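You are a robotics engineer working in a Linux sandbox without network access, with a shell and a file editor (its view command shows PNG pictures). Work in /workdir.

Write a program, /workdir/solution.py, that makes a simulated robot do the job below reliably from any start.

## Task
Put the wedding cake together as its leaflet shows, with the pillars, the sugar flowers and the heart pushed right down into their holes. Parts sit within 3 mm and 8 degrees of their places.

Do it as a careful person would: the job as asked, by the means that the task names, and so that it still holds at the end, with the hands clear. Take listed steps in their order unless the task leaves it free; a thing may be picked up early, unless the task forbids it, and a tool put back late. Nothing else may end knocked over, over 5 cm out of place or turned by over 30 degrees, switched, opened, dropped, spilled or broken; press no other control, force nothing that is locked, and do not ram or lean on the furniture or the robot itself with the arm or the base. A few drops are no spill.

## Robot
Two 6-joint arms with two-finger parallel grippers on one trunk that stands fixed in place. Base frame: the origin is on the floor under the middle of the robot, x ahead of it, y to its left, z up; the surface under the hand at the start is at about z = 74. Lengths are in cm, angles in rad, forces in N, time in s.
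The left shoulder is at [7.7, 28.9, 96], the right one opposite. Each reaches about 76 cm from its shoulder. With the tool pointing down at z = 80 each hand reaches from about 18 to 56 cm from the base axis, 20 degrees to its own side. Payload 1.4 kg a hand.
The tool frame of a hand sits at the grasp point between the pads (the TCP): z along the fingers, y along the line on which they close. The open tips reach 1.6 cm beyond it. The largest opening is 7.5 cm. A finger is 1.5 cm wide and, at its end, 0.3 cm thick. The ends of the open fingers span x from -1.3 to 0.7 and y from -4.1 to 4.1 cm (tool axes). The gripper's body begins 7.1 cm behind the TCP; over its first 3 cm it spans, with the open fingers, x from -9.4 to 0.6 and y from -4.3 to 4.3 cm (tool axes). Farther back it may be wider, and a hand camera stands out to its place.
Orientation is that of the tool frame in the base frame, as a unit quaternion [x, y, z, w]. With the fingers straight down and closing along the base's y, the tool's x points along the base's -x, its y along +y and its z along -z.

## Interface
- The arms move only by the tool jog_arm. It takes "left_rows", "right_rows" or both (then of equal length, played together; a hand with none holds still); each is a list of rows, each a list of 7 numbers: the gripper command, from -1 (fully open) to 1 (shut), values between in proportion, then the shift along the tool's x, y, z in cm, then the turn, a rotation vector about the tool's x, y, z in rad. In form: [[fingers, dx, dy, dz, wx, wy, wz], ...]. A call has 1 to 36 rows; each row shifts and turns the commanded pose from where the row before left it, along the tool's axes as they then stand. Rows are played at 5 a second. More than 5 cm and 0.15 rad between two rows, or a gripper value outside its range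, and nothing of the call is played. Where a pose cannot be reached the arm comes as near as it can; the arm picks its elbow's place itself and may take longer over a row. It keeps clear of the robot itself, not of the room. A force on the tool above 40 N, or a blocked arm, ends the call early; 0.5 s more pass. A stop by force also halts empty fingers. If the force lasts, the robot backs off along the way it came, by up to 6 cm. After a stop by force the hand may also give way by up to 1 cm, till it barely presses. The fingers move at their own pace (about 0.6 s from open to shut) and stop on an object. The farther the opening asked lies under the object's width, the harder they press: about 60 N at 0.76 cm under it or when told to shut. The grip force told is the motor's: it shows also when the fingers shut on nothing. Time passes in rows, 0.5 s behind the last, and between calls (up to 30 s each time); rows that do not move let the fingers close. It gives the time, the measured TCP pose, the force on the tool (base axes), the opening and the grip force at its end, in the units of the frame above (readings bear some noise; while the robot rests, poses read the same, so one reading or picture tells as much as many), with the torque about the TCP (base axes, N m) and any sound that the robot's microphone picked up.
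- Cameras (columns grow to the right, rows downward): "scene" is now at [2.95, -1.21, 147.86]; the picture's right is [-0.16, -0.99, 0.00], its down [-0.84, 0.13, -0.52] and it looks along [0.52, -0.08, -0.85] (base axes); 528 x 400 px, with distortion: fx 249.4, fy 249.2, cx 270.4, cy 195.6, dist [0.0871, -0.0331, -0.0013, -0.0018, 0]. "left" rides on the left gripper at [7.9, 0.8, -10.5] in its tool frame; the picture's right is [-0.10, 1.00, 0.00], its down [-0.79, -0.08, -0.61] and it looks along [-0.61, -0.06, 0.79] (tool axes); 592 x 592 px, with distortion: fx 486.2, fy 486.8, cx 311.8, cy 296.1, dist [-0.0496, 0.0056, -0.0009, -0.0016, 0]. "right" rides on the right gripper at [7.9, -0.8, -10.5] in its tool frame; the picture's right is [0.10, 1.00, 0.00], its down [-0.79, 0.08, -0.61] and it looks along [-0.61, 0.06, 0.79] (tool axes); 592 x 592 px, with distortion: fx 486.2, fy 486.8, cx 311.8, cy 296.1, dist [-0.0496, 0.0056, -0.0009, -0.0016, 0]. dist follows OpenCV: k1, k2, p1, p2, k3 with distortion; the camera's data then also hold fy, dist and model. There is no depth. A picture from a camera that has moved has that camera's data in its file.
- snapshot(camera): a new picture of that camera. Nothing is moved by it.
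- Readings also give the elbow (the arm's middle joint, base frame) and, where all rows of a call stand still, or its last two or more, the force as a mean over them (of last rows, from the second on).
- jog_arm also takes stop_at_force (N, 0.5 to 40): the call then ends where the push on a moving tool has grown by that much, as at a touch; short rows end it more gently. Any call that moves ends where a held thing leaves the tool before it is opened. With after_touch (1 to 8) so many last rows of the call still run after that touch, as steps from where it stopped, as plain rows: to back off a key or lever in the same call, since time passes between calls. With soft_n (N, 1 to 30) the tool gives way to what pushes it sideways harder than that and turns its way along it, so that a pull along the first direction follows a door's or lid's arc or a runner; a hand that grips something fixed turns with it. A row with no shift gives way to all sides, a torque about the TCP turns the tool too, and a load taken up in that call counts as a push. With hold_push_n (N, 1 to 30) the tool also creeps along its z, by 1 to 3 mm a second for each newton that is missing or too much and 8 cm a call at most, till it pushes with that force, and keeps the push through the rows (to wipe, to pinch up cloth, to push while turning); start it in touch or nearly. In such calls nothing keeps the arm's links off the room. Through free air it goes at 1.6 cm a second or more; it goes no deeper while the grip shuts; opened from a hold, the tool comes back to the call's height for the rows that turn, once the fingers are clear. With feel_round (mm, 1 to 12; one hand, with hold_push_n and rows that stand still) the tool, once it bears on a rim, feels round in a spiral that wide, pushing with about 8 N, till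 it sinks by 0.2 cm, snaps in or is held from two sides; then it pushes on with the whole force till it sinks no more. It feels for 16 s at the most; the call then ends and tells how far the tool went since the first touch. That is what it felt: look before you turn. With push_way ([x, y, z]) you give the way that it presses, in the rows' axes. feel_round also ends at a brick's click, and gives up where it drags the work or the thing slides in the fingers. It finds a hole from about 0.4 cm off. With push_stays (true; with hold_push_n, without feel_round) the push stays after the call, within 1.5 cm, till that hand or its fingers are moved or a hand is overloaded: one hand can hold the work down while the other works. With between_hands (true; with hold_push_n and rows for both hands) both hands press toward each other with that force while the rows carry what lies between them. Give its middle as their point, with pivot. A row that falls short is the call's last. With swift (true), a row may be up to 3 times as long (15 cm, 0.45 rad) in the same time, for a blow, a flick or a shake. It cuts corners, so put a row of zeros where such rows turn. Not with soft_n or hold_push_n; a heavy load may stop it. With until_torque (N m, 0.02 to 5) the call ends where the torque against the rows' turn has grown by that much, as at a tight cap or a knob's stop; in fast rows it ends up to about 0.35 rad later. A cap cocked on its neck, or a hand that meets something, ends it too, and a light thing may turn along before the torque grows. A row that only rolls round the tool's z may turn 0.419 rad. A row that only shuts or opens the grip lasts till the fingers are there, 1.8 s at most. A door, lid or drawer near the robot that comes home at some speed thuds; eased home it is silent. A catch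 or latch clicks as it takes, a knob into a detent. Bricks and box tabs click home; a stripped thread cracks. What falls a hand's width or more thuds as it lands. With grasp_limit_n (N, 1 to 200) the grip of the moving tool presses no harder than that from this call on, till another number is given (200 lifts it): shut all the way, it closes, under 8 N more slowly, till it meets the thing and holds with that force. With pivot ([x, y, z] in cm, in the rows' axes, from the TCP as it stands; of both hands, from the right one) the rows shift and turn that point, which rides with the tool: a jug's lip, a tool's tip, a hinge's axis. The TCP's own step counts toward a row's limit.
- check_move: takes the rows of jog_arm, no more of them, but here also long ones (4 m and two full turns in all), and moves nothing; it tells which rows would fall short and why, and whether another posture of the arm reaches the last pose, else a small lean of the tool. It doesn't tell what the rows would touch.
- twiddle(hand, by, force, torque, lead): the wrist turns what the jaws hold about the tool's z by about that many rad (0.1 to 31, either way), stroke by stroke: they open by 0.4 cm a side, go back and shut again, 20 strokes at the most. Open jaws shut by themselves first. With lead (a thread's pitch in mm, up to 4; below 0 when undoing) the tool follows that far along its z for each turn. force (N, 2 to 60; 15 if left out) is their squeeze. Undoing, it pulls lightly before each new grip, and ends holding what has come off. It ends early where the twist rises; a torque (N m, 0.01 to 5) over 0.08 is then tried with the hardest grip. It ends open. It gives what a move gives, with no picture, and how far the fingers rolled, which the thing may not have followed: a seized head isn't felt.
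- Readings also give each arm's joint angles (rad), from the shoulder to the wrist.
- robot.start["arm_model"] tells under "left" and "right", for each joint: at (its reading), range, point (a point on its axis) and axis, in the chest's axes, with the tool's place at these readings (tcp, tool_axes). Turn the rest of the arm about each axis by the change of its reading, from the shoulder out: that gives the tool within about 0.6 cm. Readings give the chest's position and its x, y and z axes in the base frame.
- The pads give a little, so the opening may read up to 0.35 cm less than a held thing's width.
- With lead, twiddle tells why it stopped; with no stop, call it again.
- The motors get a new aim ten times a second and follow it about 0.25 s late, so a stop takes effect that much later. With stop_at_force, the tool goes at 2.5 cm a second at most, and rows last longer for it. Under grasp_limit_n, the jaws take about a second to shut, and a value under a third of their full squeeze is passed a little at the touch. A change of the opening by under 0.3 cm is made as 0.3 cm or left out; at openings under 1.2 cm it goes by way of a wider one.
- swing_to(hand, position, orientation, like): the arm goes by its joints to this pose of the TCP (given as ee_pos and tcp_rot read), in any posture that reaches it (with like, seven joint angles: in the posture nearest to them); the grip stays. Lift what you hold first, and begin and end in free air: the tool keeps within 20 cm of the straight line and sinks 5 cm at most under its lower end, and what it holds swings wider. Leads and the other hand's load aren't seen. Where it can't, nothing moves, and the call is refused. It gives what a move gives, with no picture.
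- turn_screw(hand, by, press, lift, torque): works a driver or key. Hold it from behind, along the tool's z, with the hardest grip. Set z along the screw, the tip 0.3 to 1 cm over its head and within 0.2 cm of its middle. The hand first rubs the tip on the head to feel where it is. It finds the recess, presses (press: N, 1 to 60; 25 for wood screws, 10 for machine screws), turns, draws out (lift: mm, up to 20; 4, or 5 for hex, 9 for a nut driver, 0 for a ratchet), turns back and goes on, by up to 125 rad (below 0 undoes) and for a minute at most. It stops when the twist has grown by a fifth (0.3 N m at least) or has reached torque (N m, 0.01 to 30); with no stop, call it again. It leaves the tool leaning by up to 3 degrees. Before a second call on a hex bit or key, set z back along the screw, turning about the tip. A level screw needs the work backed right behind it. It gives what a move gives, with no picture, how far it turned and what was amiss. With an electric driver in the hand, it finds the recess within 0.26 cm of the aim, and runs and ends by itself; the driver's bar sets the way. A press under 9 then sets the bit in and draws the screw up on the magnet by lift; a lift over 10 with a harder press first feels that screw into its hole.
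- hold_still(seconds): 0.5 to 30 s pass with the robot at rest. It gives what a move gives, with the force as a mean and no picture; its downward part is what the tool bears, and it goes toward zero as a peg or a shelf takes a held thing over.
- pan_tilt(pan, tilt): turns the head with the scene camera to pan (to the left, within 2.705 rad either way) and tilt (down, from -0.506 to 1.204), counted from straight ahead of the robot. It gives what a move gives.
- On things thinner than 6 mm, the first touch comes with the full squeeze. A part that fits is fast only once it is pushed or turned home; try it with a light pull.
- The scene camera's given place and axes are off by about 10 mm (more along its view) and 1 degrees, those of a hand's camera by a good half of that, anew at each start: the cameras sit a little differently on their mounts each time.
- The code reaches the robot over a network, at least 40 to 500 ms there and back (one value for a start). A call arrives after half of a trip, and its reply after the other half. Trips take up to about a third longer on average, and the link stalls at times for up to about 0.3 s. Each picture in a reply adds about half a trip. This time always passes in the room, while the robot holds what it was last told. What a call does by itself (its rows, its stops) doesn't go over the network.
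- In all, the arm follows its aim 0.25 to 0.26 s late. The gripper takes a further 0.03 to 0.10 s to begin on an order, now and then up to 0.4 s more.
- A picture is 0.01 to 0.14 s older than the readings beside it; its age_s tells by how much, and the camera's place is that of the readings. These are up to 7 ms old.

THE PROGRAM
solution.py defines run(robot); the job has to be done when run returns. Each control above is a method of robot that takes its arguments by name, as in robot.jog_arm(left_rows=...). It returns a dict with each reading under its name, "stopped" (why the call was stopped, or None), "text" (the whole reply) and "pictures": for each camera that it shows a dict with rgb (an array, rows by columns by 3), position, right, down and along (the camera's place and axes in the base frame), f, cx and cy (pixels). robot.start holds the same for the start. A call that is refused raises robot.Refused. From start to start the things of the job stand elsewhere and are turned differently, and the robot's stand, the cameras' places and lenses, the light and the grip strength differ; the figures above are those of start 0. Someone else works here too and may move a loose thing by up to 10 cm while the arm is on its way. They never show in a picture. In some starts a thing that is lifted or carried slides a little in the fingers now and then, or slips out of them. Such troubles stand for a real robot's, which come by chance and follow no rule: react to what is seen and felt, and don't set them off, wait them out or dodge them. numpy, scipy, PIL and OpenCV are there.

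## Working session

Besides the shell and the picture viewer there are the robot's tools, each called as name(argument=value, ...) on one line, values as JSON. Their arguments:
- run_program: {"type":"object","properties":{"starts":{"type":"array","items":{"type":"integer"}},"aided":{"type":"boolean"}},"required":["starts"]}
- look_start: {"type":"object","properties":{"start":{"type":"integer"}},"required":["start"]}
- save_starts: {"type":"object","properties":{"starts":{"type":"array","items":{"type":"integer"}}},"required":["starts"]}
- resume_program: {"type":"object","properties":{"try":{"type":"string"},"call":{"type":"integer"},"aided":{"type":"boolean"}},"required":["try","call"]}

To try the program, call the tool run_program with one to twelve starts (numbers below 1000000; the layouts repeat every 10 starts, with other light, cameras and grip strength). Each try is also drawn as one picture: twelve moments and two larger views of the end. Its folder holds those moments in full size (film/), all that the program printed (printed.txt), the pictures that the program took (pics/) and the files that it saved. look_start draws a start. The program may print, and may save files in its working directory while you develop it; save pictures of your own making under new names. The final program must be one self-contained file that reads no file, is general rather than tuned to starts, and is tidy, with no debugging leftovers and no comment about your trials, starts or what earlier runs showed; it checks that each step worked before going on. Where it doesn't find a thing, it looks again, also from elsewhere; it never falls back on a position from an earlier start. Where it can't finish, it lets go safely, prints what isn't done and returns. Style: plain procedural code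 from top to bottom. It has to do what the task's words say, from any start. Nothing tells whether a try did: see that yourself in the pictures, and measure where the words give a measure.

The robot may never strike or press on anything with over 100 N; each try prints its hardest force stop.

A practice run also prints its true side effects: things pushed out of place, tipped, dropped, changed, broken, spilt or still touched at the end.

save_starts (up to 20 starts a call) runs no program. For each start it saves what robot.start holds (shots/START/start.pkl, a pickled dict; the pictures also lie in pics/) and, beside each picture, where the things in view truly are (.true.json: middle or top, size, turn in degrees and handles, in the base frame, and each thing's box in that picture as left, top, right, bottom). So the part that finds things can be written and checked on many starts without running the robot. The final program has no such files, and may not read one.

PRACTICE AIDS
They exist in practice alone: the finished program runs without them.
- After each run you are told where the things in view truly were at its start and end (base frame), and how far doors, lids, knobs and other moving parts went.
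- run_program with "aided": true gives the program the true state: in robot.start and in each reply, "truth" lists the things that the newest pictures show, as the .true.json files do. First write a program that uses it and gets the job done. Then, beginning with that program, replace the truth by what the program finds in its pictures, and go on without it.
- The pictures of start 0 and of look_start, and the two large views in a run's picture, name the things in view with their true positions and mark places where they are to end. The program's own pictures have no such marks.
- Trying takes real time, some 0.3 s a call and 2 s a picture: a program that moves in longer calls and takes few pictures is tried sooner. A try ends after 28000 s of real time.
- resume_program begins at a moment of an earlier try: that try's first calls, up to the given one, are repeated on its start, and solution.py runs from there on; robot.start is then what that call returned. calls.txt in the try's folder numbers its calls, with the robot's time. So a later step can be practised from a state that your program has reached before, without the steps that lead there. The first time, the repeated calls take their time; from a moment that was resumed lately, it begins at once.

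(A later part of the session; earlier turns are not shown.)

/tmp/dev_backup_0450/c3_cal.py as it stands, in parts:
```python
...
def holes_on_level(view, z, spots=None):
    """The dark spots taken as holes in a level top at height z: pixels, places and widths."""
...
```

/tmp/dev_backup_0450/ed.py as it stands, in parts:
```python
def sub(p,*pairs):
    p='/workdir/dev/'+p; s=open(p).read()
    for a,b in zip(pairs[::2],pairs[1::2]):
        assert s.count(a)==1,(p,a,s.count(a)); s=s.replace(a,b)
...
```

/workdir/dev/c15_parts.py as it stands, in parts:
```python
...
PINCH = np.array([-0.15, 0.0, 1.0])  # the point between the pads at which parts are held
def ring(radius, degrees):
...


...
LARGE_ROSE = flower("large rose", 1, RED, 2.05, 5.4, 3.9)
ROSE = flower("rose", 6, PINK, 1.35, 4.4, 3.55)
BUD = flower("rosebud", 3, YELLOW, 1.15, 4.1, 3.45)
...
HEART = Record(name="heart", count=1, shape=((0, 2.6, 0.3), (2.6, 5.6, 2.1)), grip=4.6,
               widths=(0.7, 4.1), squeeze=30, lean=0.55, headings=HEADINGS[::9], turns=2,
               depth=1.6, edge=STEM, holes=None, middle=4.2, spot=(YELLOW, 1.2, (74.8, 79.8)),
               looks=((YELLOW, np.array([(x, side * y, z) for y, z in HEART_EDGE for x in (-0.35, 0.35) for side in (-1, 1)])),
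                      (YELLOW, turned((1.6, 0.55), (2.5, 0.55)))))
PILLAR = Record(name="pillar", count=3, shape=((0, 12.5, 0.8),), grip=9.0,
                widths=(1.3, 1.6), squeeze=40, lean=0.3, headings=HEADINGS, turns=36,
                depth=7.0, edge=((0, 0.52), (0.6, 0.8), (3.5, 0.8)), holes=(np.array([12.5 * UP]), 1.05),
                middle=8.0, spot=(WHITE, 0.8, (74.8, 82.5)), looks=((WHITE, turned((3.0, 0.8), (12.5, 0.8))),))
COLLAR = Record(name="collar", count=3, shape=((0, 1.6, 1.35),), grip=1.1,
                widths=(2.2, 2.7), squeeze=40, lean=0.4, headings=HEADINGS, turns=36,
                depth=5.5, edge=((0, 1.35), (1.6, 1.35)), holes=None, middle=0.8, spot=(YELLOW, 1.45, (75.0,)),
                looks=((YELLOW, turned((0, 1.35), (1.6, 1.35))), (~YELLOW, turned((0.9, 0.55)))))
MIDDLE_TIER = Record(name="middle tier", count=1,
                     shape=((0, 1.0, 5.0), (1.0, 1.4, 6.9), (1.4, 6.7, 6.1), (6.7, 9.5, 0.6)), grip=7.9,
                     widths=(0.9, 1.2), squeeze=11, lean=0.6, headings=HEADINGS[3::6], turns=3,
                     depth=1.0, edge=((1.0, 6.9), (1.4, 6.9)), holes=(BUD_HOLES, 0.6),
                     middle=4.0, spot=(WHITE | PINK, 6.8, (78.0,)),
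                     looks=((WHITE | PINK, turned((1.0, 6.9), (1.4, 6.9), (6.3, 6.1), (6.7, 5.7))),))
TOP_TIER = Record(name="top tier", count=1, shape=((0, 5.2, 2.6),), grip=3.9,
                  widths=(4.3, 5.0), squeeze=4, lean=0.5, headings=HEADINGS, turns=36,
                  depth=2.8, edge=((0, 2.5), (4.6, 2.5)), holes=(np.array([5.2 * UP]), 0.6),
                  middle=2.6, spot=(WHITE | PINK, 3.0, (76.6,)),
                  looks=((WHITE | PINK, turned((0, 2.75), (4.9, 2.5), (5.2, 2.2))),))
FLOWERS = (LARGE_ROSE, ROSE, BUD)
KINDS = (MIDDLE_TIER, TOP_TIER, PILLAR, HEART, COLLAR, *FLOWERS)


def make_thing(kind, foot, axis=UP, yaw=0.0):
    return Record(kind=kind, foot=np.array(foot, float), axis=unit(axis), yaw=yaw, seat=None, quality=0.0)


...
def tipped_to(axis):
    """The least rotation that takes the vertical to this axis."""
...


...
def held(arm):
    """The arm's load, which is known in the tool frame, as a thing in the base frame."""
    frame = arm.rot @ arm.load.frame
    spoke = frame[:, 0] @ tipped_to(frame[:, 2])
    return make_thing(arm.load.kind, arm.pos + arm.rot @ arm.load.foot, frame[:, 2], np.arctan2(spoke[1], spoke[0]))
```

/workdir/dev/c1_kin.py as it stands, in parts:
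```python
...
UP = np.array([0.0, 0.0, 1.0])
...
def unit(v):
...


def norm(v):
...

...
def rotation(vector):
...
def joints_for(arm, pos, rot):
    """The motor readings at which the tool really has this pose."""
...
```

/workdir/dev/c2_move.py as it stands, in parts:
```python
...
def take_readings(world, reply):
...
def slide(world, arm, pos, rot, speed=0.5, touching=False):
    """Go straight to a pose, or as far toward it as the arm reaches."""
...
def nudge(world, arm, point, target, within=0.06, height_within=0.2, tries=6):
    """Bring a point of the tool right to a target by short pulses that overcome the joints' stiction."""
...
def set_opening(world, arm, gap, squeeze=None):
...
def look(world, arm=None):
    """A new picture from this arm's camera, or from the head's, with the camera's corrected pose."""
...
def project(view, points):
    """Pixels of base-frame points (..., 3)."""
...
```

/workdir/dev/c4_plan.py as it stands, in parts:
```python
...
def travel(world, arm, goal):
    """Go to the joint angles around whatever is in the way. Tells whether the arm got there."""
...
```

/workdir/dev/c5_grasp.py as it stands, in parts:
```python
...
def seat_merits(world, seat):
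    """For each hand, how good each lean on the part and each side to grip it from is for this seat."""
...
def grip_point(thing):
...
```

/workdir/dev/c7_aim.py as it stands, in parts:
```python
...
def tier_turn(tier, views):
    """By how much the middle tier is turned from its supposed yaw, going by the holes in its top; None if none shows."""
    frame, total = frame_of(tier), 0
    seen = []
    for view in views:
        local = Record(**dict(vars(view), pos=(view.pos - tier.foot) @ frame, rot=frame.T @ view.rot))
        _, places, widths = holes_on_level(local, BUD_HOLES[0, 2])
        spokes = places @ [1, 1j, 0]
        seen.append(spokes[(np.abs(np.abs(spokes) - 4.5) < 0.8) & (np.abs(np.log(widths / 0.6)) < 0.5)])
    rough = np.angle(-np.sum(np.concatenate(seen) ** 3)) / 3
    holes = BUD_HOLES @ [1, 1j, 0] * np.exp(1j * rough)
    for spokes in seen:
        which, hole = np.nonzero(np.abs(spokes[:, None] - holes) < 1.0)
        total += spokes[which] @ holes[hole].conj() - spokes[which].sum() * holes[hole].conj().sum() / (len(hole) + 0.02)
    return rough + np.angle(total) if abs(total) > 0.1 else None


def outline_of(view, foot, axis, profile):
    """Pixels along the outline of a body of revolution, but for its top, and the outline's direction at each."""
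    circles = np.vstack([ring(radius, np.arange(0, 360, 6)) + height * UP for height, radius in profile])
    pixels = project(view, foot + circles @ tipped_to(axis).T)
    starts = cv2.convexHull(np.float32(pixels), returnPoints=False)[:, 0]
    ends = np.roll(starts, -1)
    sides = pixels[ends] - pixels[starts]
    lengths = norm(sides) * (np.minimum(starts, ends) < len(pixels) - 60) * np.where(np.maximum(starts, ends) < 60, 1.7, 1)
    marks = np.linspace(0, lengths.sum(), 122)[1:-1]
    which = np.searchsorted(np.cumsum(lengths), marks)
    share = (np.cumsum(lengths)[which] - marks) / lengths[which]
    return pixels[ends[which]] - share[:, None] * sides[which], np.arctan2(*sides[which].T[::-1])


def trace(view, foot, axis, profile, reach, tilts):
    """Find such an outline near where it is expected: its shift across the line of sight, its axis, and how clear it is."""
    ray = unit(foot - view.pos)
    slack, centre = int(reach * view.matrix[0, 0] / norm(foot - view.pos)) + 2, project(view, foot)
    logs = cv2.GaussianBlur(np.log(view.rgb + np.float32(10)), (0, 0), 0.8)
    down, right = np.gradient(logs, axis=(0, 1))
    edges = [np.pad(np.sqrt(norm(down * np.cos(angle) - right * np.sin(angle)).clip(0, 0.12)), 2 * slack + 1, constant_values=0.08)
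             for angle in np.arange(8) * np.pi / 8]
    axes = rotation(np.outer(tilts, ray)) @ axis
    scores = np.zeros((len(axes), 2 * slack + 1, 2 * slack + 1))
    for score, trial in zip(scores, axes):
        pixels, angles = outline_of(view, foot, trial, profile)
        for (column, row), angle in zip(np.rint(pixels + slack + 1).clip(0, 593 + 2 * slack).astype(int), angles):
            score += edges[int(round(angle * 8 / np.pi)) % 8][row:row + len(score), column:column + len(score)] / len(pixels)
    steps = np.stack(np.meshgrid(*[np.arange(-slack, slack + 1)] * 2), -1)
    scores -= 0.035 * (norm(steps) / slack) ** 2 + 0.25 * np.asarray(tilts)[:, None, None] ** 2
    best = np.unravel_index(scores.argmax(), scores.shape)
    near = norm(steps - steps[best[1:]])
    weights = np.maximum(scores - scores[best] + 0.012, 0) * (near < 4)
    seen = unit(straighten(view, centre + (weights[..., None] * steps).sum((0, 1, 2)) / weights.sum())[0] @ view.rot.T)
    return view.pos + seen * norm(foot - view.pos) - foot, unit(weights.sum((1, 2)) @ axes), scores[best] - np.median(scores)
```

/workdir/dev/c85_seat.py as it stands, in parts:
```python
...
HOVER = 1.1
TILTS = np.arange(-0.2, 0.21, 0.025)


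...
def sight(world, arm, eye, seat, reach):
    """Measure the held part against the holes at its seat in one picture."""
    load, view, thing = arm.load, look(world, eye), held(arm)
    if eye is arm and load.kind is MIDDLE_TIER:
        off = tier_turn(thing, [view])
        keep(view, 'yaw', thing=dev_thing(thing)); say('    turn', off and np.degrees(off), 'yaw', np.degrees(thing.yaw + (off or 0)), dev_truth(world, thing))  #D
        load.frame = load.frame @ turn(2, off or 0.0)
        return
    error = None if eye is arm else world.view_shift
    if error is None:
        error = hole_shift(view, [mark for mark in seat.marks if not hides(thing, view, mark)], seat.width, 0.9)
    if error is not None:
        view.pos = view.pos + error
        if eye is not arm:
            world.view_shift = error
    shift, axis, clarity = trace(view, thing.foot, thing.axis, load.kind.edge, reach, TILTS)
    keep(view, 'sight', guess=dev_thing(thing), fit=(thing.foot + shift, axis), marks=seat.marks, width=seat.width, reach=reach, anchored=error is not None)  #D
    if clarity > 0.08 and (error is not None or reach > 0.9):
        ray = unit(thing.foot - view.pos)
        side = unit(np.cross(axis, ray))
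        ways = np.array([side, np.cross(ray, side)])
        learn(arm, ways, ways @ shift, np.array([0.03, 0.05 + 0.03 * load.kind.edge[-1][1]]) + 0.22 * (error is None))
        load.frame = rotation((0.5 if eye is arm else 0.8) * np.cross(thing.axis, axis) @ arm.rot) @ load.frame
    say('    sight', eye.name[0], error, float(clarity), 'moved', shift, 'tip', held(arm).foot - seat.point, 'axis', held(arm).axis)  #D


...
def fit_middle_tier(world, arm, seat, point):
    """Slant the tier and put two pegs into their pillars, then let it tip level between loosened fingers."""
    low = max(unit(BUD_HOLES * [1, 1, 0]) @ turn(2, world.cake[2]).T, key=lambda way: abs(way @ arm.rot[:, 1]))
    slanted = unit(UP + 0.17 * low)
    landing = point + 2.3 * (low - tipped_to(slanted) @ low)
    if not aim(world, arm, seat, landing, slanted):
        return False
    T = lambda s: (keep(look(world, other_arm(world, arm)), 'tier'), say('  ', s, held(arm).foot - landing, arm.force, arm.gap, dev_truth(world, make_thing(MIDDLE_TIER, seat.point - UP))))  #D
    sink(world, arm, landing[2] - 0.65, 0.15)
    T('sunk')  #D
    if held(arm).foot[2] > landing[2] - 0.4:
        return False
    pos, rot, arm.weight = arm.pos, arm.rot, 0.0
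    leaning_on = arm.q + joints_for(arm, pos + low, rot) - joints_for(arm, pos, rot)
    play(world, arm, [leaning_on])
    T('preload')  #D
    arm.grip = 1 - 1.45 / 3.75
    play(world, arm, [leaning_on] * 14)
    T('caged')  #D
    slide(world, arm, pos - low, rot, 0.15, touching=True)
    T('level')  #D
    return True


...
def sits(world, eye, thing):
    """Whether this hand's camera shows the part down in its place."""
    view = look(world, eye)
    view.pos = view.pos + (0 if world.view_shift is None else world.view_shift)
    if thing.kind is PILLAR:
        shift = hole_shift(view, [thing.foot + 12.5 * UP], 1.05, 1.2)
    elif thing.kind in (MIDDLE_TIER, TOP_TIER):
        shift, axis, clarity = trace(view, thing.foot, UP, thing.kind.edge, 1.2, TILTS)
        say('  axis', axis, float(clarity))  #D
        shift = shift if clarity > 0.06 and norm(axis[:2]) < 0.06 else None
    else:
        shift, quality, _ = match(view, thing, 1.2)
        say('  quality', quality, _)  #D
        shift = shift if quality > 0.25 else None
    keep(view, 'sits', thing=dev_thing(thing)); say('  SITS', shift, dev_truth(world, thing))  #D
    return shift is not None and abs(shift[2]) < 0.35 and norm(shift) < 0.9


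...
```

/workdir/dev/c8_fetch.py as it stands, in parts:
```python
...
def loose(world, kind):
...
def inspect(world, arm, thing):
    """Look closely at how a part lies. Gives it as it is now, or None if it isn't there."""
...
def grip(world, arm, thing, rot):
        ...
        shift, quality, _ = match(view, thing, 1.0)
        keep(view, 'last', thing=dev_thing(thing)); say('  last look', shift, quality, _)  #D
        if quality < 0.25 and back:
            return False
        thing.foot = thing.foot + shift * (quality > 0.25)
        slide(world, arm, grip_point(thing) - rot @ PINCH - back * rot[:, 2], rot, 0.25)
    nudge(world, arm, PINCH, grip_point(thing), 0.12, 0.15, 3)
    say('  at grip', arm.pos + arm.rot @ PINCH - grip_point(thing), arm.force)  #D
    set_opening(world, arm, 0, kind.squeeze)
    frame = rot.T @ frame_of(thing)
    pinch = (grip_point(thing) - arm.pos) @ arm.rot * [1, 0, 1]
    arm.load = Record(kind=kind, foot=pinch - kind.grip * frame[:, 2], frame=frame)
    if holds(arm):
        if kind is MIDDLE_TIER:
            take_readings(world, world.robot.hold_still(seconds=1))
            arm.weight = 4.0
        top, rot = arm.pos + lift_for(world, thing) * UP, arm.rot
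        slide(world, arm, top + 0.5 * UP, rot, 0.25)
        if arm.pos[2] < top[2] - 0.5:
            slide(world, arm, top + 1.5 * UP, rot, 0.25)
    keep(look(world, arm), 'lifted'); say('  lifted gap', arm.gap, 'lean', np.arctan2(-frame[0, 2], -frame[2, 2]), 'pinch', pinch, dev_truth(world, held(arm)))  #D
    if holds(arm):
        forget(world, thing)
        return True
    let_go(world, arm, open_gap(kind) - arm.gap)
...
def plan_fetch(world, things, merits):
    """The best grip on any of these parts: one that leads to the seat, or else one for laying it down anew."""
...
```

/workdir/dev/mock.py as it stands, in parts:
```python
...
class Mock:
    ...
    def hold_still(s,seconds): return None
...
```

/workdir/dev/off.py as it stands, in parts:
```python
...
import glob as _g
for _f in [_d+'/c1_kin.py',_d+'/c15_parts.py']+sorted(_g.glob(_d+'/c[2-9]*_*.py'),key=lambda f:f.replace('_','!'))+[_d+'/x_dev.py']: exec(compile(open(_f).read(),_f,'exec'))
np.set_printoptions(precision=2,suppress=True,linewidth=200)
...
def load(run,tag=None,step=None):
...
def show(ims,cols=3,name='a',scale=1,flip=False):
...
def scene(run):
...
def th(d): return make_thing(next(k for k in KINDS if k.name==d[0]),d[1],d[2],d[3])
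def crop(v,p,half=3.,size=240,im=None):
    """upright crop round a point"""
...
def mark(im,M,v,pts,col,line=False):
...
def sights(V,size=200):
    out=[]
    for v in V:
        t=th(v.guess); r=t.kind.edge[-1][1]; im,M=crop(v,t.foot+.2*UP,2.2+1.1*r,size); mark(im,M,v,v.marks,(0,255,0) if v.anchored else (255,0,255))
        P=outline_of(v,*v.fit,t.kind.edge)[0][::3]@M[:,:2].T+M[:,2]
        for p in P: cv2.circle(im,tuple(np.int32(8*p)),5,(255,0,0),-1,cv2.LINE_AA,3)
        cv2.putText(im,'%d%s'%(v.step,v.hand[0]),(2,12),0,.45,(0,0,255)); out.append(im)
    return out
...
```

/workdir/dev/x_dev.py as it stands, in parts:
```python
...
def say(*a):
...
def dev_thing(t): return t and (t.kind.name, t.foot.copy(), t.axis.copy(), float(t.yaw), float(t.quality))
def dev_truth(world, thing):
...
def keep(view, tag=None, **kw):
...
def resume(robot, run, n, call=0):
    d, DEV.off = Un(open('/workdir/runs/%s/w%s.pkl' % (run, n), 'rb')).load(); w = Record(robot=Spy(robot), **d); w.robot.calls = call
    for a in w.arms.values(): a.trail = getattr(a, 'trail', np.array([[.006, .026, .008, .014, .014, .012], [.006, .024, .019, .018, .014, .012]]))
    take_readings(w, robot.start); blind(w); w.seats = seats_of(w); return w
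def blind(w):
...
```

```bash
cd /workdir && dev/o <<'E'
for run in ('039_start32','040_start32','041_start32'):
    last=None
    for v in load(run):
        t=[t for t in v.truth or [] if t['name']=='middle cake tier']
        if t:
            s={k:x for k,x in t[0].items() if k not in('name','box')}
            if s!=last: print(run[:3],v.tag,s)
            last=s
E
```

```text
039 inspect {'centre': [54.3, 17.5, 78.7], 'size': [13.8, 13.8, 9.5], 'yaw': -75.0, 'tilt': 0, 'foot_top_z': [74.0, 83.5]}
039 lifted {'centre': [54.1, 17.5, 80.3], 'size': [13.8, 13.8, 9.5], 'yaw': -76.0, 'tilt': 1, 'foot_top_z': [75.4, 85.3]}
039 yaw {'centre': [45.7, -4.2, 93.7], 'size': [13.8, 13.8, 9.5], 'yaw': -92.0, 'tilt': 9, 'foot_top_z': [87.5, 99.9]}
039 sight {'centre': [45.6, -4.2, 93.7], 'size': [13.8, 13.8, 9.5], 'yaw': -92.0, 'tilt': 9, 'foot_top_z': [87.5, 99.9]}
039 sight {'centre': [45.6, -4.2, 93.7], 'size': [13.8, 13.8, 9.5], 'yaw': -92.0, 'tilt': 9, 'foot_top_z': [87.4, 99.9]}
039 yaw {'centre': [46.1, -4.0, 93.4], 'size': [13.8, 13.8, 9.5], 'yaw': -83.0, 'tilt': 8, 'foot_top_z': [87.3, 99.5]}
039 sight {'centre': [46.1, -4.0, 93.3], 'size': [13.8, 13.8, 9.5], 'yaw': -83.0, 'tilt': 8, 'foot_top_z': [87.2, 99.5]}
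039 yaw {'centre': [46.2, -4.1, 93.1], 'size': [13.8, 13.8, 9.5], 'yaw': -81.0, 'tilt': 9, 'foot_top_z': [86.9, 99.2]}
039 yaw {'centre': [46.2, -4.1, 93.2], 'size': [13.8, 13.8, 9.5], 'yaw': -81.0, 'tilt': 9, 'foot_top_z': [87.1, 99.4]}
039 tier {'centre': [46.4, -4.2, 92.6], 'size': [13.8, 13.8, 9.5], 'yaw': -82.0, 'tilt': 8, 'foot_top_z': [86.7, 98.6]}
039 yaw {'centre': [46.3, -4.2, 94.1], 'size': [13.8, 13.8, 9.5], 'yaw': -84.0, 'tilt': 8, 'foot_top_z': [88.1, 100.1]}
039 yaw {'centre': [46.3, -4.3, 93.8], 'size': [13.8, 13.8, 9.5], 'yaw': -81.0, 'tilt': 8, 'foot_top_z': [87.7, 99.9]}
039 yaw {'centre': [46.3, -4.3, 93.4], 'size': [13.8, 13.8, 9.5], 'yaw': -81.0, 'tilt': 8, 'foot_top_z': [87.3, 99.5]}
039 yaw {'centre': [46.5, -4.5, 93.1], 'size': [13.8, 13.8, 9.5], 'yaw': -81.0, 'tilt': 8, 'foot_top_z': [86.9, 99.2]}
039 yaw {'centre': [46.3, -4.3, 92.7], 'size': [13.8, 13.8, 9.5], 'yaw': -83.0, 'tilt': 8, 'foot_top_z': [86.7, 98.7]}
039 yaw {'centre': [46.4, -4.4, 93.3], 'size': [13.8, 13.8, 9.5], 'yaw': -83.0, 'tilt': 8, 'foot_top_z': [87.3, 99.3]}
039 tier {'centre': [46.7, -4.6, 92.1], 'size': [13.8, 13.8, 9.5], 'yaw': -86.0, 'tilt': 8, 'foot_top_z': [86.2, 97.9]}
040 inspect {'centre': [54.3, 17.5, 78.7], 'size': [13.8, 13.8, 9.5], 'yaw': -75.0, 'tilt': 0, 'foot_top_z': [74.0, 83.5]}
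040 dent {'centre': [54.3, 17.4, 78.8], 'size': [13.8, 13.8, 9.5], 'yaw': -76.0, 'tilt': 1, 'foot_top_z': [73.9, 83.7]}
040 dent {'centre': [54.3, 17.3, 78.7], 'size': [13.8, 13.8, 9.5], 'yaw': -76.0, 'tilt': 0, 'foot_top_z': [74.0, 83.5]}
040 dent {'centre': [54.3, 17.4, 78.8], 'size': [13.8, 13.8, 9.5], 'yaw': -76.0, 'tilt': 1, 'foot_top_z': [73.9, 83.7]}
040 dent {'centre': [54.3, 17.4, 78.7], 'size': [13.8, 13.8, 9.5], 'yaw': -76.0, 'tilt': 0, 'foot_top_z': [74.0, 83.5]}
040 dent {'centre': [54.3, 17.4, 78.8], 'size': [13.8, 13.8, 9.5], 'yaw': -76.0, 'tilt': 1, 'foot_top_z': [73.9, 83.7]}
040 dent {'centre': [54.3, 17.3, 78.7], 'size': [13.8, 13.8, 9.5], 'yaw': -76.0, 'tilt': 0, 'foot_top_z': [74.0, 83.5]}
040 dent {'centre': [54.3, 17.5, 78.8], 'size': [13.8, 13.8, 9.5], 'yaw': -77.0, 'tilt': 1, 'foot_top_z': [73.9, 83.7]}
040 dent {'centre': [54.2, 17.4, 78.7], 'size': [13.8, 13.8, 9.5], 'yaw': -78.0, 'tilt': 0, 'foot_top_z': [74.0, 83.5]}
040 dent {'centre': [54.2, 17.5, 78.8], 'size': [13.8, 13.8, 9.5], 'yaw': -78.0, 'tilt': 1, 'foot_top_z': [73.9, 83.6]}
040 dent {'centre': [54.2, 17.4, 78.7], 'size': [13.8, 13.8, 9.5], 'yaw': -78.0, 'tilt': 0, 'foot_top_z': [74.0, 83.5]}
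040 dent {'centre': [54.2, 17.5, 78.8], 'size': [13.8, 13.8, 9.5], 'yaw': -78.0, 'tilt': 1, 'foot_top_z': [73.9, 83.7]}
040 dent {'centre': [54.2, 17.4, 78.7], 'size': [13.8, 13.8, 9.5], 'yaw': -78.0, 'tilt': 0, 'foot_top_z': [74.0, 83.5]}
040 dent {'centre': [54.2, 17.4, 78.8], 'size': [13.8, 13.8, 9.5], 'yaw': -78.0, 'tilt': 1, 'foot_top_z': [73.9, 83.7]}
040 dent {'centre': [54.2, 17.3, 78.7], 'size': [13.8, 13.8, 9.5], 'yaw': -78.0, 'tilt': 0, 'foot_top_z': [74.0, 83.5]}
041 inspect {'centre': [54.3, 17.5, 78.7], 'size': [13.8, 13.8, 9.5], 'yaw': -75.0, 'tilt': 0, 'foot_top_z': [74.0, 83.5]}
041 dent {'centre': [54.3, 17.4, 78.8], 'size': [13.8, 13.8, 9.5], 'yaw': -75.0, 'tilt': 0, 'foot_top_z': [74.0, 83.5]}
041 dent {'centre': [54.3, 17.5, 78.7], 'size': [13.8, 13.8, 9.5], 'yaw': -77.0, 'tilt': 0, 'foot_top_z': [74.0, 83.5]}
041 dent {'centre': [54.3, 17.5, 78.8], 'size': [13.8, 13.8, 9.5], 'yaw': -77.0, 'tilt': 0, 'foot_top_z': [74.0, 83.6]}
041 dent {'centre': [54.3, 17.5, 78.8], 'size': [13.8, 13.8, 9.5], 'yaw': -77.0, 'tilt': 0, 'foot_top_z': [74.0, 83.5]}
041 dent {'centre': [54.2, 17.4, 78.7], 'size': [13.8, 13.8, 9.5], 'yaw': -77.0, 'tilt': 0, 'foot_top_z': [74.0, 83.5]}
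041 dent {'centre': [54.2, 17.4, 78.8], 'size': [13.8, 13.8, 9.5], 'yaw': -77.0, 'tilt': 0, 'foot_top_z': [74.0, 83.5]}
041 dent {'centre': [54.2, 17.4, 78.7], 'size': [13.8, 13.8, 9.5], 'yaw': -77.0, 'tilt': 0, 'foot_top_z': [74.0, 83.5]}
041 dent {'centre': [54.2, 17.4, 78.8], 'size': [13.8, 13.8, 9.5], 'yaw': -77.0, 'tilt': 0, 'foot_top_z': [74.0, 83.5]}
041 dent {'centre': [54.2, 17.4, 78.7], 'size': [13.8, 13.8, 9.5], 'yaw': -77.0, 'tilt': 0, 'foot_top_z': [74.0, 83.5]}
041 dent {'centre': [54.2, 17.4, 78.8], 'size': [13.8, 13.8, 9.5], 'yaw': -77.0, 'tilt': 1, 'foot_top_z': [73.9, 83.6]}
041 dent {'centre': [54.2, 17.4, 78.7], 'size': [13.8, 13.8, 9.5], 'yaw': -77.0, 'tilt': 0, 'foot_top_z': [74.0, 83.5]}
```

```bash
cd /workdir && cat > dev/e34.py <<'E'
def run(robot):
    w = resume(robot, '038_start32', 9, 623); seat = w.seats[13]; arm = w.arms['left']
    thing = inspect(w, arm, loose(w, MIDDLE_TIER)[0]); plan = plan_fetch(w, [thing], seat_merits(w, seat)); rot = plan.rot
    arm.grip = 1 - 2.6 / 3.75; travel(w, arm, joints_for(arm, grip_point(thing) - rot @ PINCH - 4.5 * rot[:, 2], rot))
    slide(w, arm, grip_point(thing) - rot @ PINCH, rot, .25); nudge(w, arm, PINCH, grip_point(thing), .1, .15, 3)
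    def see(tag):
        v = keep(look(w, arm), 'dent'); _, P, W = holes_on_level(v, 80.7); P = P[(norm(P[:, :2] - thing.foot[:2]) < 5.5) & (np.abs(np.log(W / .6)) < .6)]
        say(tag, 'gap', arm.gap, 'gf', w.reply['left_grip_force'], [float(norm(a - b)) for a, b in combinations(P, 2)], dev_truth(w, thing))
    def wait(t): take_readings(w, w.robot.hold_still(seconds=t)); return (arm.gap, w.reply['left_grip_force'])
    see('start')
    for a, b in ((6, 8), (6, 9), (7, 9), (7, 10), (6, 10), (7, 10), (7, 11), (5, 11), (7, 12), (7, 13)):
        set_opening(w, arm, 0, a); r = [(arm.gap, w.reply['left_grip_force']), wait(.5), wait(1.)]
        set_opening(w, arm, 0, b); r += ['|', (arm.gap, w.reply['left_grip_force']), wait(.5), wait(2.)]
        say(a, b, r); see('   shut'); set_opening(w, arm, 2.6); set_opening(w, arm, 2.6); wait(1.); see('   open')
    slide(w, arm, arm.pos - 5 * rot[:, 2], rot, .3)
E
./mk dev/e34.py
```

```text
(no output)
```

resume_program(try="038_start32", call=623, aided=true)

```text
start 32: the program ran to its end; ended at 1318 s after 123 calls; force stops 0; side effects: none; picture: runs/042_start32/film.png
truly, at the start (base frame, cm): bottom cake tier middle [45.5, -5.0, 78.1], turned -90.0 degrees; middle cake tier middle [54.3, 17.5, 78.7], turned -75.0 degrees; top cake tier middle [39.0, 44.4, 76.6], turned -39.0 degrees; cake pillar middle [44.7, 33.6, 80.7], turned -94.0 degrees; pillar collar middle [28.5, 3.5, 74.8], turned -63.0 degrees; cake pillar middle [50.7, 33.1, 80.7], turned -94.0 degrees; pillar collar middle [27.7, -13.3, 74.8], turned -153.0 degrees; cake pillar middle [56.7, 32.7, 80.7], turned -94.0 degrees; pillar collar middle [37.6, 23.7, 74.8], turned -106.0 degrees; sugar rose middle [28.5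, -42.4, 76.2], turned -42.0 degrees; sugar rose middle [51.3, -49.3, 76.2], turned 26.0 degrees; sugar rose middle [29.4, -50.6, 76.1], turned -25.0 degrees; sugar rose middle [26.7, -19.2, 76.2], turned -113.0 degrees; sugar rose middle [43.6, -55.1, 75.3], turned -152.0 degrees; sugar rose middle [43.8, -49.7, 76.2], turned 21.0 degrees; sugar rosebud middle [27.0, -37.7, 76.0], turned 91.0 degrees
truly, at the end (base frame, cm): bottom cake tier middle [45.5, -5.0, 78.1], turned -90.0 degrees; middle cake tier middle [54.0, 17.2, 78.7], turned -79.0 degrees; sugar rose middle [29.4, -50.6, 76.1], turned -25.0 degrees; sugar rose middle [43.6, -55.1, 75.3], turned -152.0 degrees; heart topper middle [44.5, -35.1, 78.4], turned -90.0 degrees; flower holder middle [39.0, -32.5, 75.6], turned -90.0 degrees; leaflet middle [63.1, -39.5, 87.3], turned -90.0 degrees
```

```bash
cd /workdir && W=200 dev/lg 042 | grep -v '^!!'; W=120 dev/lg 042 '^!!' | head -3
```

```text
  inspect left (middle tier [53.57 17.83 73.96] [.00 .00 1.00] 0.00 0.87) was [53.51 17.74 77.97] (T [.02 -.15 -.01] tilt 0 yaw -75.00)
  yaw 14.67
start gap 2.61 gf 0.10 (7.93) (T [.02 -.15 -.01] tilt 0 yaw -75.00)
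6 8 ((1.19 5.80) (1.13 21.30) (1.01 4.40) | (1.01 4.70) (1.01 5.10) (1.01 4.80))
   shut gap 1.01 gf 4.80 (6.93) (T [.02 -.15 .09] tilt 1 yaw -75.00)
   open gap 2.61 gf 0.00 (7.92) (T [.02 -.25 -.01] tilt 0 yaw -76.00)
6 9 ((1.19 3.20) (0.99 2.60) (1.04 4.20) | (0.99 8.10) (0.96 7.60) (0.96 7.50))
   shut gap 0.96 gf 7.50 (6.75) (T [.02 -.25 .09] tilt 1 yaw -76.00)
   open gap 2.58 gf 0.10 (7.91) (T [-.08 -.35 -.01] tilt 0 yaw -76.00)
7 9 ((1.07 4.10) (1.07 3.30) (1.07 2.70) | (1.01 9.20) (0.99 7.20) (0.99 7.00))
   shut gap 0.99 gf 7.00 (6.80) (T [-.08 -.25 .09] tilt 1 yaw -76.00)
   open gap 2.58 gf 0.00 (7.89) (T [-.08 -.35 -.01] tilt 0 yaw -76.00)
7 10 ((1.19 6.60) (1.07 21.10) (0.99 5.00) | (0.99 5.40) (0.99 5.70) (0.99 5.60))
   shut gap 0.99 gf 5.60 (6.87) (T [-.08 -.25 .09] tilt 1 yaw -76.00)
   open gap 2.61 gf 0.00 (7.89) (T [-.08 -.35 -.01] tilt 0 yaw -76.00)
6 10 ((1.19 4.20) (0.99 3.00) (1.04 4.20) | (0.99 9.60) (0.96 7.60) (0.96 7.60))
   shut gap 0.96 gf 7.60 (6.79) (T [-.08 -.25 .09] tilt 1 yaw -77.00)
   open gap 2.58 gf 0.10 (7.91) (T [-.08 -.45 -.01] tilt 0 yaw -77.00)
7 10 ((1.07 4.50) (1.07 4.10) (1.07 3.40) | (1.01 8.70) (0.99 7.20) (0.99 6.50))
   shut gap 0.99 gf 6.50 (6.84) (T [-.08 -.35 .09] tilt 1 yaw -77.00)
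   open gap 2.58 gf 0.00 (7.92) (T [-.18 -.45 -.01] tilt 0 yaw -77.00)
7 11 ((1.16 5.20) (0.99 42.50) (0.96 6.40) | (0.99 7.00) (0.99 6.70) (0.99 7.60))
   shut gap 0.99 gf 7.60 (6.84) (T [-.18 -.35 .09] tilt 1 yaw -77.00)
   open gap 2.58 gf 0.00 (7.92) (T [-.18 -.45 -.01] tilt 0 yaw -77.00)
5 11 ((1.10 1.50) (1.10 2.20) (1.10 1.80) | (1.04 7.10) (0.99 9.20) (0.96 7.90))
   shut gap 0.96 gf 7.90 (6.80) (T [-.18 -.35 .09] tilt 1 yaw -77.00)
   open gap 2.55 gf 0.20 (7.92) (T [-.18 -.45 -.01] tilt 0 yaw -77.00)
7 12 ((1.16 5.90) (1.01 19.10) (0.99 6.60) | (0.96 10.50) (0.96 9.50) (0.96 9.50))
   shut gap 0.96 gf 9.50 (6.77) (T [-.18 -.35 .09] tilt 1 yaw -78.00)
   open gap 2.64 gf 0.00 (7.92) (T [-.28 -.45 -.01] tilt 0 yaw -78.00)
7 13 ((1.16 6.00) (1.04 21.20) (0.93 8.50) | (0.93 11.40) (0.93 10.80) (0.93 10.70))
   shut gap 0.93 gf 10.70 (6.79) (T [-.28 -.35 .09] tilt 1 yaw -79.00)
   open gap 2.64 gf 0.00 (7.85) (T [-.28 -.45 -.01] tilt 0 yaw -79.00)
```

```bash
cd /workdir && cat dev/ed.py && python3 - <<'E'
exec(open('/workdir/dev/ed.py').read())
sub('c15_parts.py', """    return Record(kind=kind, foot=np.array(foot, float), axis=unit(axis), yaw=yaw, seat=None, quality=0.0)""",
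"""    return Record(kind=kind, foot=np.array(foot, float), axis=unit(axis), yaw=yaw, squash=np.eye(3), seat=None, quality=0.0)""",
"""    return make_thing(arm.load.kind, arm.pos + arm.rot @ arm.load.foot, frame[:, 2], np.arctan2(spoke[1], spoke[0]))
""", """    thing = make_thing(arm.load.kind, arm.pos + arm.rot @ arm.load.foot, frame[:, 2], np.arctan2(spoke[1], spoke[0]))
    if thing.kind in TIERS:
        thing.squash -= np.clip(1 - arm.gap / thing.kind.widths[1], 0, 0.22) * np.outer(arm.rot[:, 1], arm.rot[:, 1])
    return thing
""", """FLOWERS = (LARGE_ROSE, ROSE, BUD)
KINDS = (MIDDLE_TIER, TOP_TIER, PILLAR, HEART, COLLAR, *FLOWERS)""", """FLOWERS = (LARGE_ROSE, ROSE, BUD)
TIERS = (MIDDLE_TIER, TOP_TIER)  # these are soft, and narrower along the closing line while they are gripped
KINDS = (*TIERS, PILLAR, HEART, COLLAR, *FLOWERS)""", "squeeze=11,", "squeeze=11.5,")
sub('c7_aim.py', "        spokes = places @ [1, 1j, 0]\n", "        spokes = places @ frame.T @ np.linalg.inv(tier.squash) @ frame @ [1, 1j, 0]\n",
'''def outline_of(view, foot, axis, profile):
    """Pixels along the outline of a body of revolution, but for its top, and the outline's direction at each."""
    circles = np.vstack([ring(radius, np.arange(0, 360, 6)) + height * UP for height, radius in profile])
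    pixels = project(view, foot + circles @ tipped_to(axis).T)''', '''def outline_of(view, thing, axis):
    """Pixels along the outline of the thing's lower end, but for its top, and the outline's direction at each."""
    circles = np.vstack([ring(radius, np.arange(0, 360, 6)) + height * UP for height, radius in thing.kind.edge])
    pixels = project(view, thing.foot + circles @ tipped_to(axis).T @ thing.squash)''',
"def trace(view, foot, axis, profile, reach, tilts):", "def trace(view, thing, reach):",
"    ray = unit(foot - view.pos)\n    slack", "    foot, tilts = thing.foot, np.arange(-0.2, 0.21, 0.025)\n    ray = unit(foot - view.pos)\n    slack",
"rotation(np.outer(tilts, ray)) @ axis", "rotation(np.outer(tilts, ray)) @ thing.axis",
"outline_of(view, foot, trial, profile)", "outline_of(view, thing, trial)", "np.asarray(tilts)[:, None, None]", "tilts[:, None, None]")
sub('c85_seat.py', "TILTS = np.arange(-0.2, 0.21, 0.025)\n", "", "trace(view, thing.foot, thing.axis, load.kind.edge, reach, TILTS)", "trace(view, thing, reach)",
"trace(view, thing.foot, UP, thing.kind.edge, 1.2, TILTS)", "trace(view, thing, 1.2)", "thing.kind in (MIDDLE_TIER, TOP_TIER)", "thing.kind in TIERS",
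"keep(view, 'sight', guess=dev_thing(thing),", "keep(view, 'sight', guess=dev_thing(thing), squash=thing.squash,",
"keep(view, 'yaw', thing=dev_thing(thing))", "keep(view, 'yaw', thing=dev_thing(thing), squash=thing.squash)",
"landing = point + 2.3 * (low - tipped_to(slanted) @ low)", "landing = point + 2.3 * (low - norm(held(arm).squash @ arm.rot[:, 1]) * tipped_to(slanted) @ low)")
sub('c8_fetch.py', "    set_opening(world, arm, 0, kind.squeeze)\n", """    for squeeze in (6, kind.squeeze) if kind is MIDDLE_TIER else (kind.squeeze,):
        set_opening(world, arm, 0, squeeze)
        take_readings(world, world.robot.hold_still(seconds=1.5 if kind in TIERS else 0.5))
""", """        if kind is MIDDLE_TIER:
            take_readings(world, world.robot.hold_still(seconds=1))
            arm.weight = 4.0
""", """        arm.weight = 4.0 * (kind is MIDDLE_TIER)
""")
sub('off.py', "P=outline_of(v,*v.fit,t.kind.edge)[0][::3]", "f=th(v.guess); f.foot=v.fit[0]; f.squash=getattr(v,'squash',np.eye(3)); P=outline_of(v,f,v.fit[1])[0][::3]")
sub('x_dev.py', "    take_readings(w, robot.start); blind(w); w.seats", "    for t in w.things: t.squash = np.eye(3)\n    take_readings(w, robot.start); blind(w); w.seats")
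E
dev/o <<'E'
V=load('039_start32','sight'); Y=load('039_start32','yaw')
y=Y[0].tool_rot[:,1]; S=np.eye(3)-.2*np.outer(y,y); print(y)
for v in Y:
    t=th(v.thing); t.squash=np.eye(3)-.2*np.outer(v.tool_rot[:,1],v.tool_rot[:,1]); o=tier_turn(t,[v]); print(np.degrees(t.yaw+o).round(1),[x['yaw'] for x in v.truth if x['name']=='middle cake tier'],end='; ')
out=[]
for v in V[:6]:
    t=th(v.guess); t.squash=v.squash=S; s,a,c=trace(v,t,1.0); print(s,a,round(c,2)); v.fit=(t.foot+s,a)
show(sights(V[:6],420),3)
E
```

```text
def sub(p,*pairs):
    p='/workdir/dev/'+p; s=open(p).read()
    for a,b in zip(pairs[::2],pairs[1::2]):
        assert s.count(a)==1,(p,a,s.count(a)); s=s.replace(a,b)
    open(p,'w').write(s)
def between(p,a,b,new):
    p='/workdir/dev/'+p; s=open(p).read(); i=s.index(a); j=s.index(b,i+1) if b else len(s)
    open(p,'w').write(s[:i]+new+s[j:])
[ 0.49  0.86 -0.16]
-3.2 [-92.0]; 5.6 [-83.0]; 8.2 [-81.0]; 8.1 [-81.0]; 3.9 [-84.0]; 7.2 [-81.0]; 7.2 [-81.0]; 7.3 [-81.0]; 7.3 [-81.0]; 4.4 [-83.0]; 4.5 [-83.0]; [-0.25  0.1  -0.13] [0.1  0.13 0.99] 0.16
[0.17 0.09 0.45] [0.09 0.11 0.99] 0.12
[ 0.13 -0.19  0.44] [0.1  0.13 0.99] 0.16
[ 0.01 -0.32  0.04] [0.09 0.11 0.99] 0.13
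[-0.15  0.04 -0.28] [0.09 0.13 0.99] 0.15
[-0.11  0.02 -0.23] [0.08 0.14 0.99] 0.16
```

View /workdir/v/a.png

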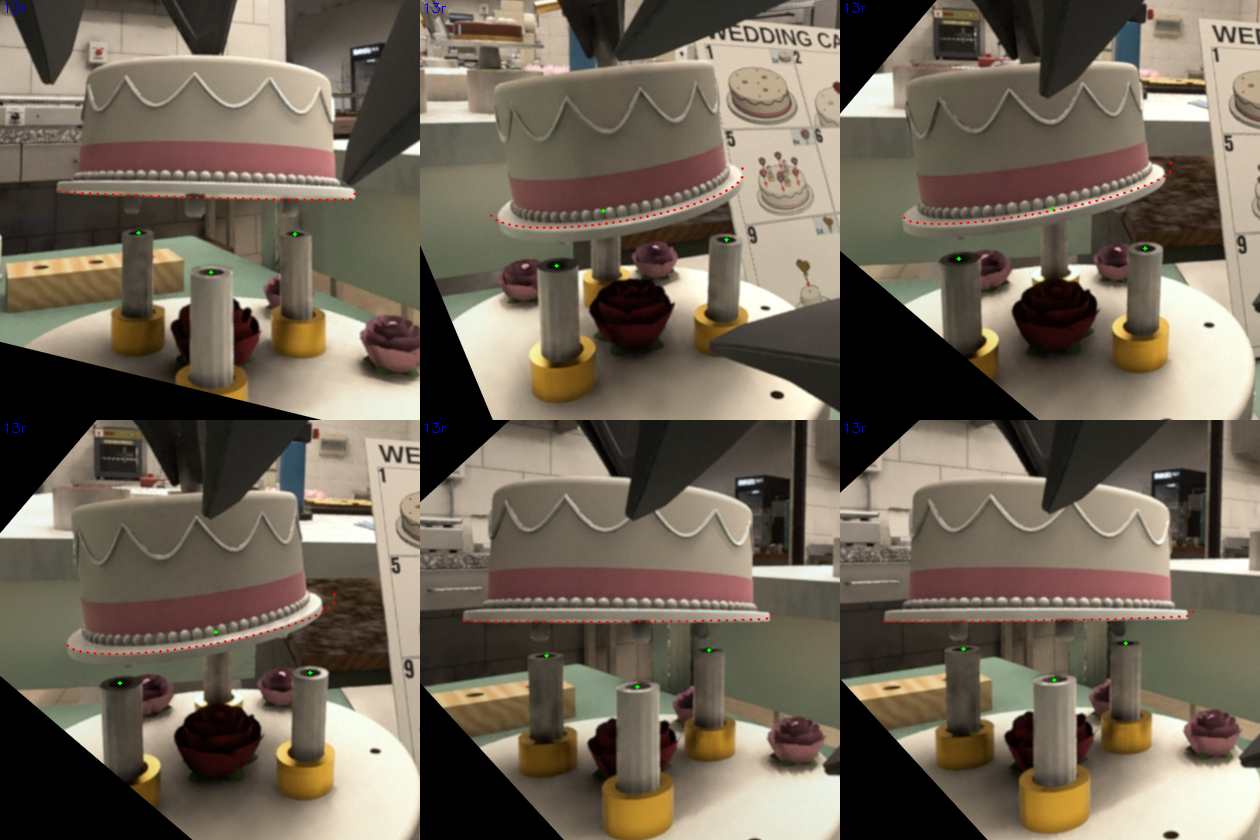

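```bash
cd /workdir && dev/o <<'E'
V=load('042_start32','inspect'); out=[]
for v in V:
    t=th(v.thing); im,M=crop(v,t.foot+4*UP,8,420)
    for h,r,c in ((1.0,6.9,(255,0,0)),(3.2,6.0,(0,255,255)),(6.3,6.0,(0,0,255))): mark(im,M,v,t.foot+ring(r,np.arange(0,360,6))+h*UP,c)
    out.append(im)
W,cake,T,H=scene('032_start22'); t=[t for t in T if t['name']=='top cake tier'][0]; p=t['p']; print(p,t)
W=sorted([v for v in W if np.abs(project(v,p)-[296,150]).max()<200],key=lambda v:norm(v.pos-p))[:3]
for v in W:
    im,M=crop(v,p,4.5,420)
    for h,r,c in ((0,2.5,(255,0,0)),(1.5,2.5,(0,255,255)),(4.9,2.5,(0,0,255))): mark(im,M,v,p-2.6*UP+ring(r,np.arange(0,360,15))+h*UP,c)
    out.append(im)
show(out,3)
E
```

```text
[38.28 44.65 76.6 ] {'name': 'top cake tier', 'centre': [39.0, 44.4, 76.6], 'size': [5.5, 5.5, 5.2], 'yaw': -39.0, 'tilt': 0, 'foot_top_z': [74.0, 79.2], 'p': array([38.28, 44.65, 76.6 ]), 'a': np.float64(-0.6775799800623672)}
```

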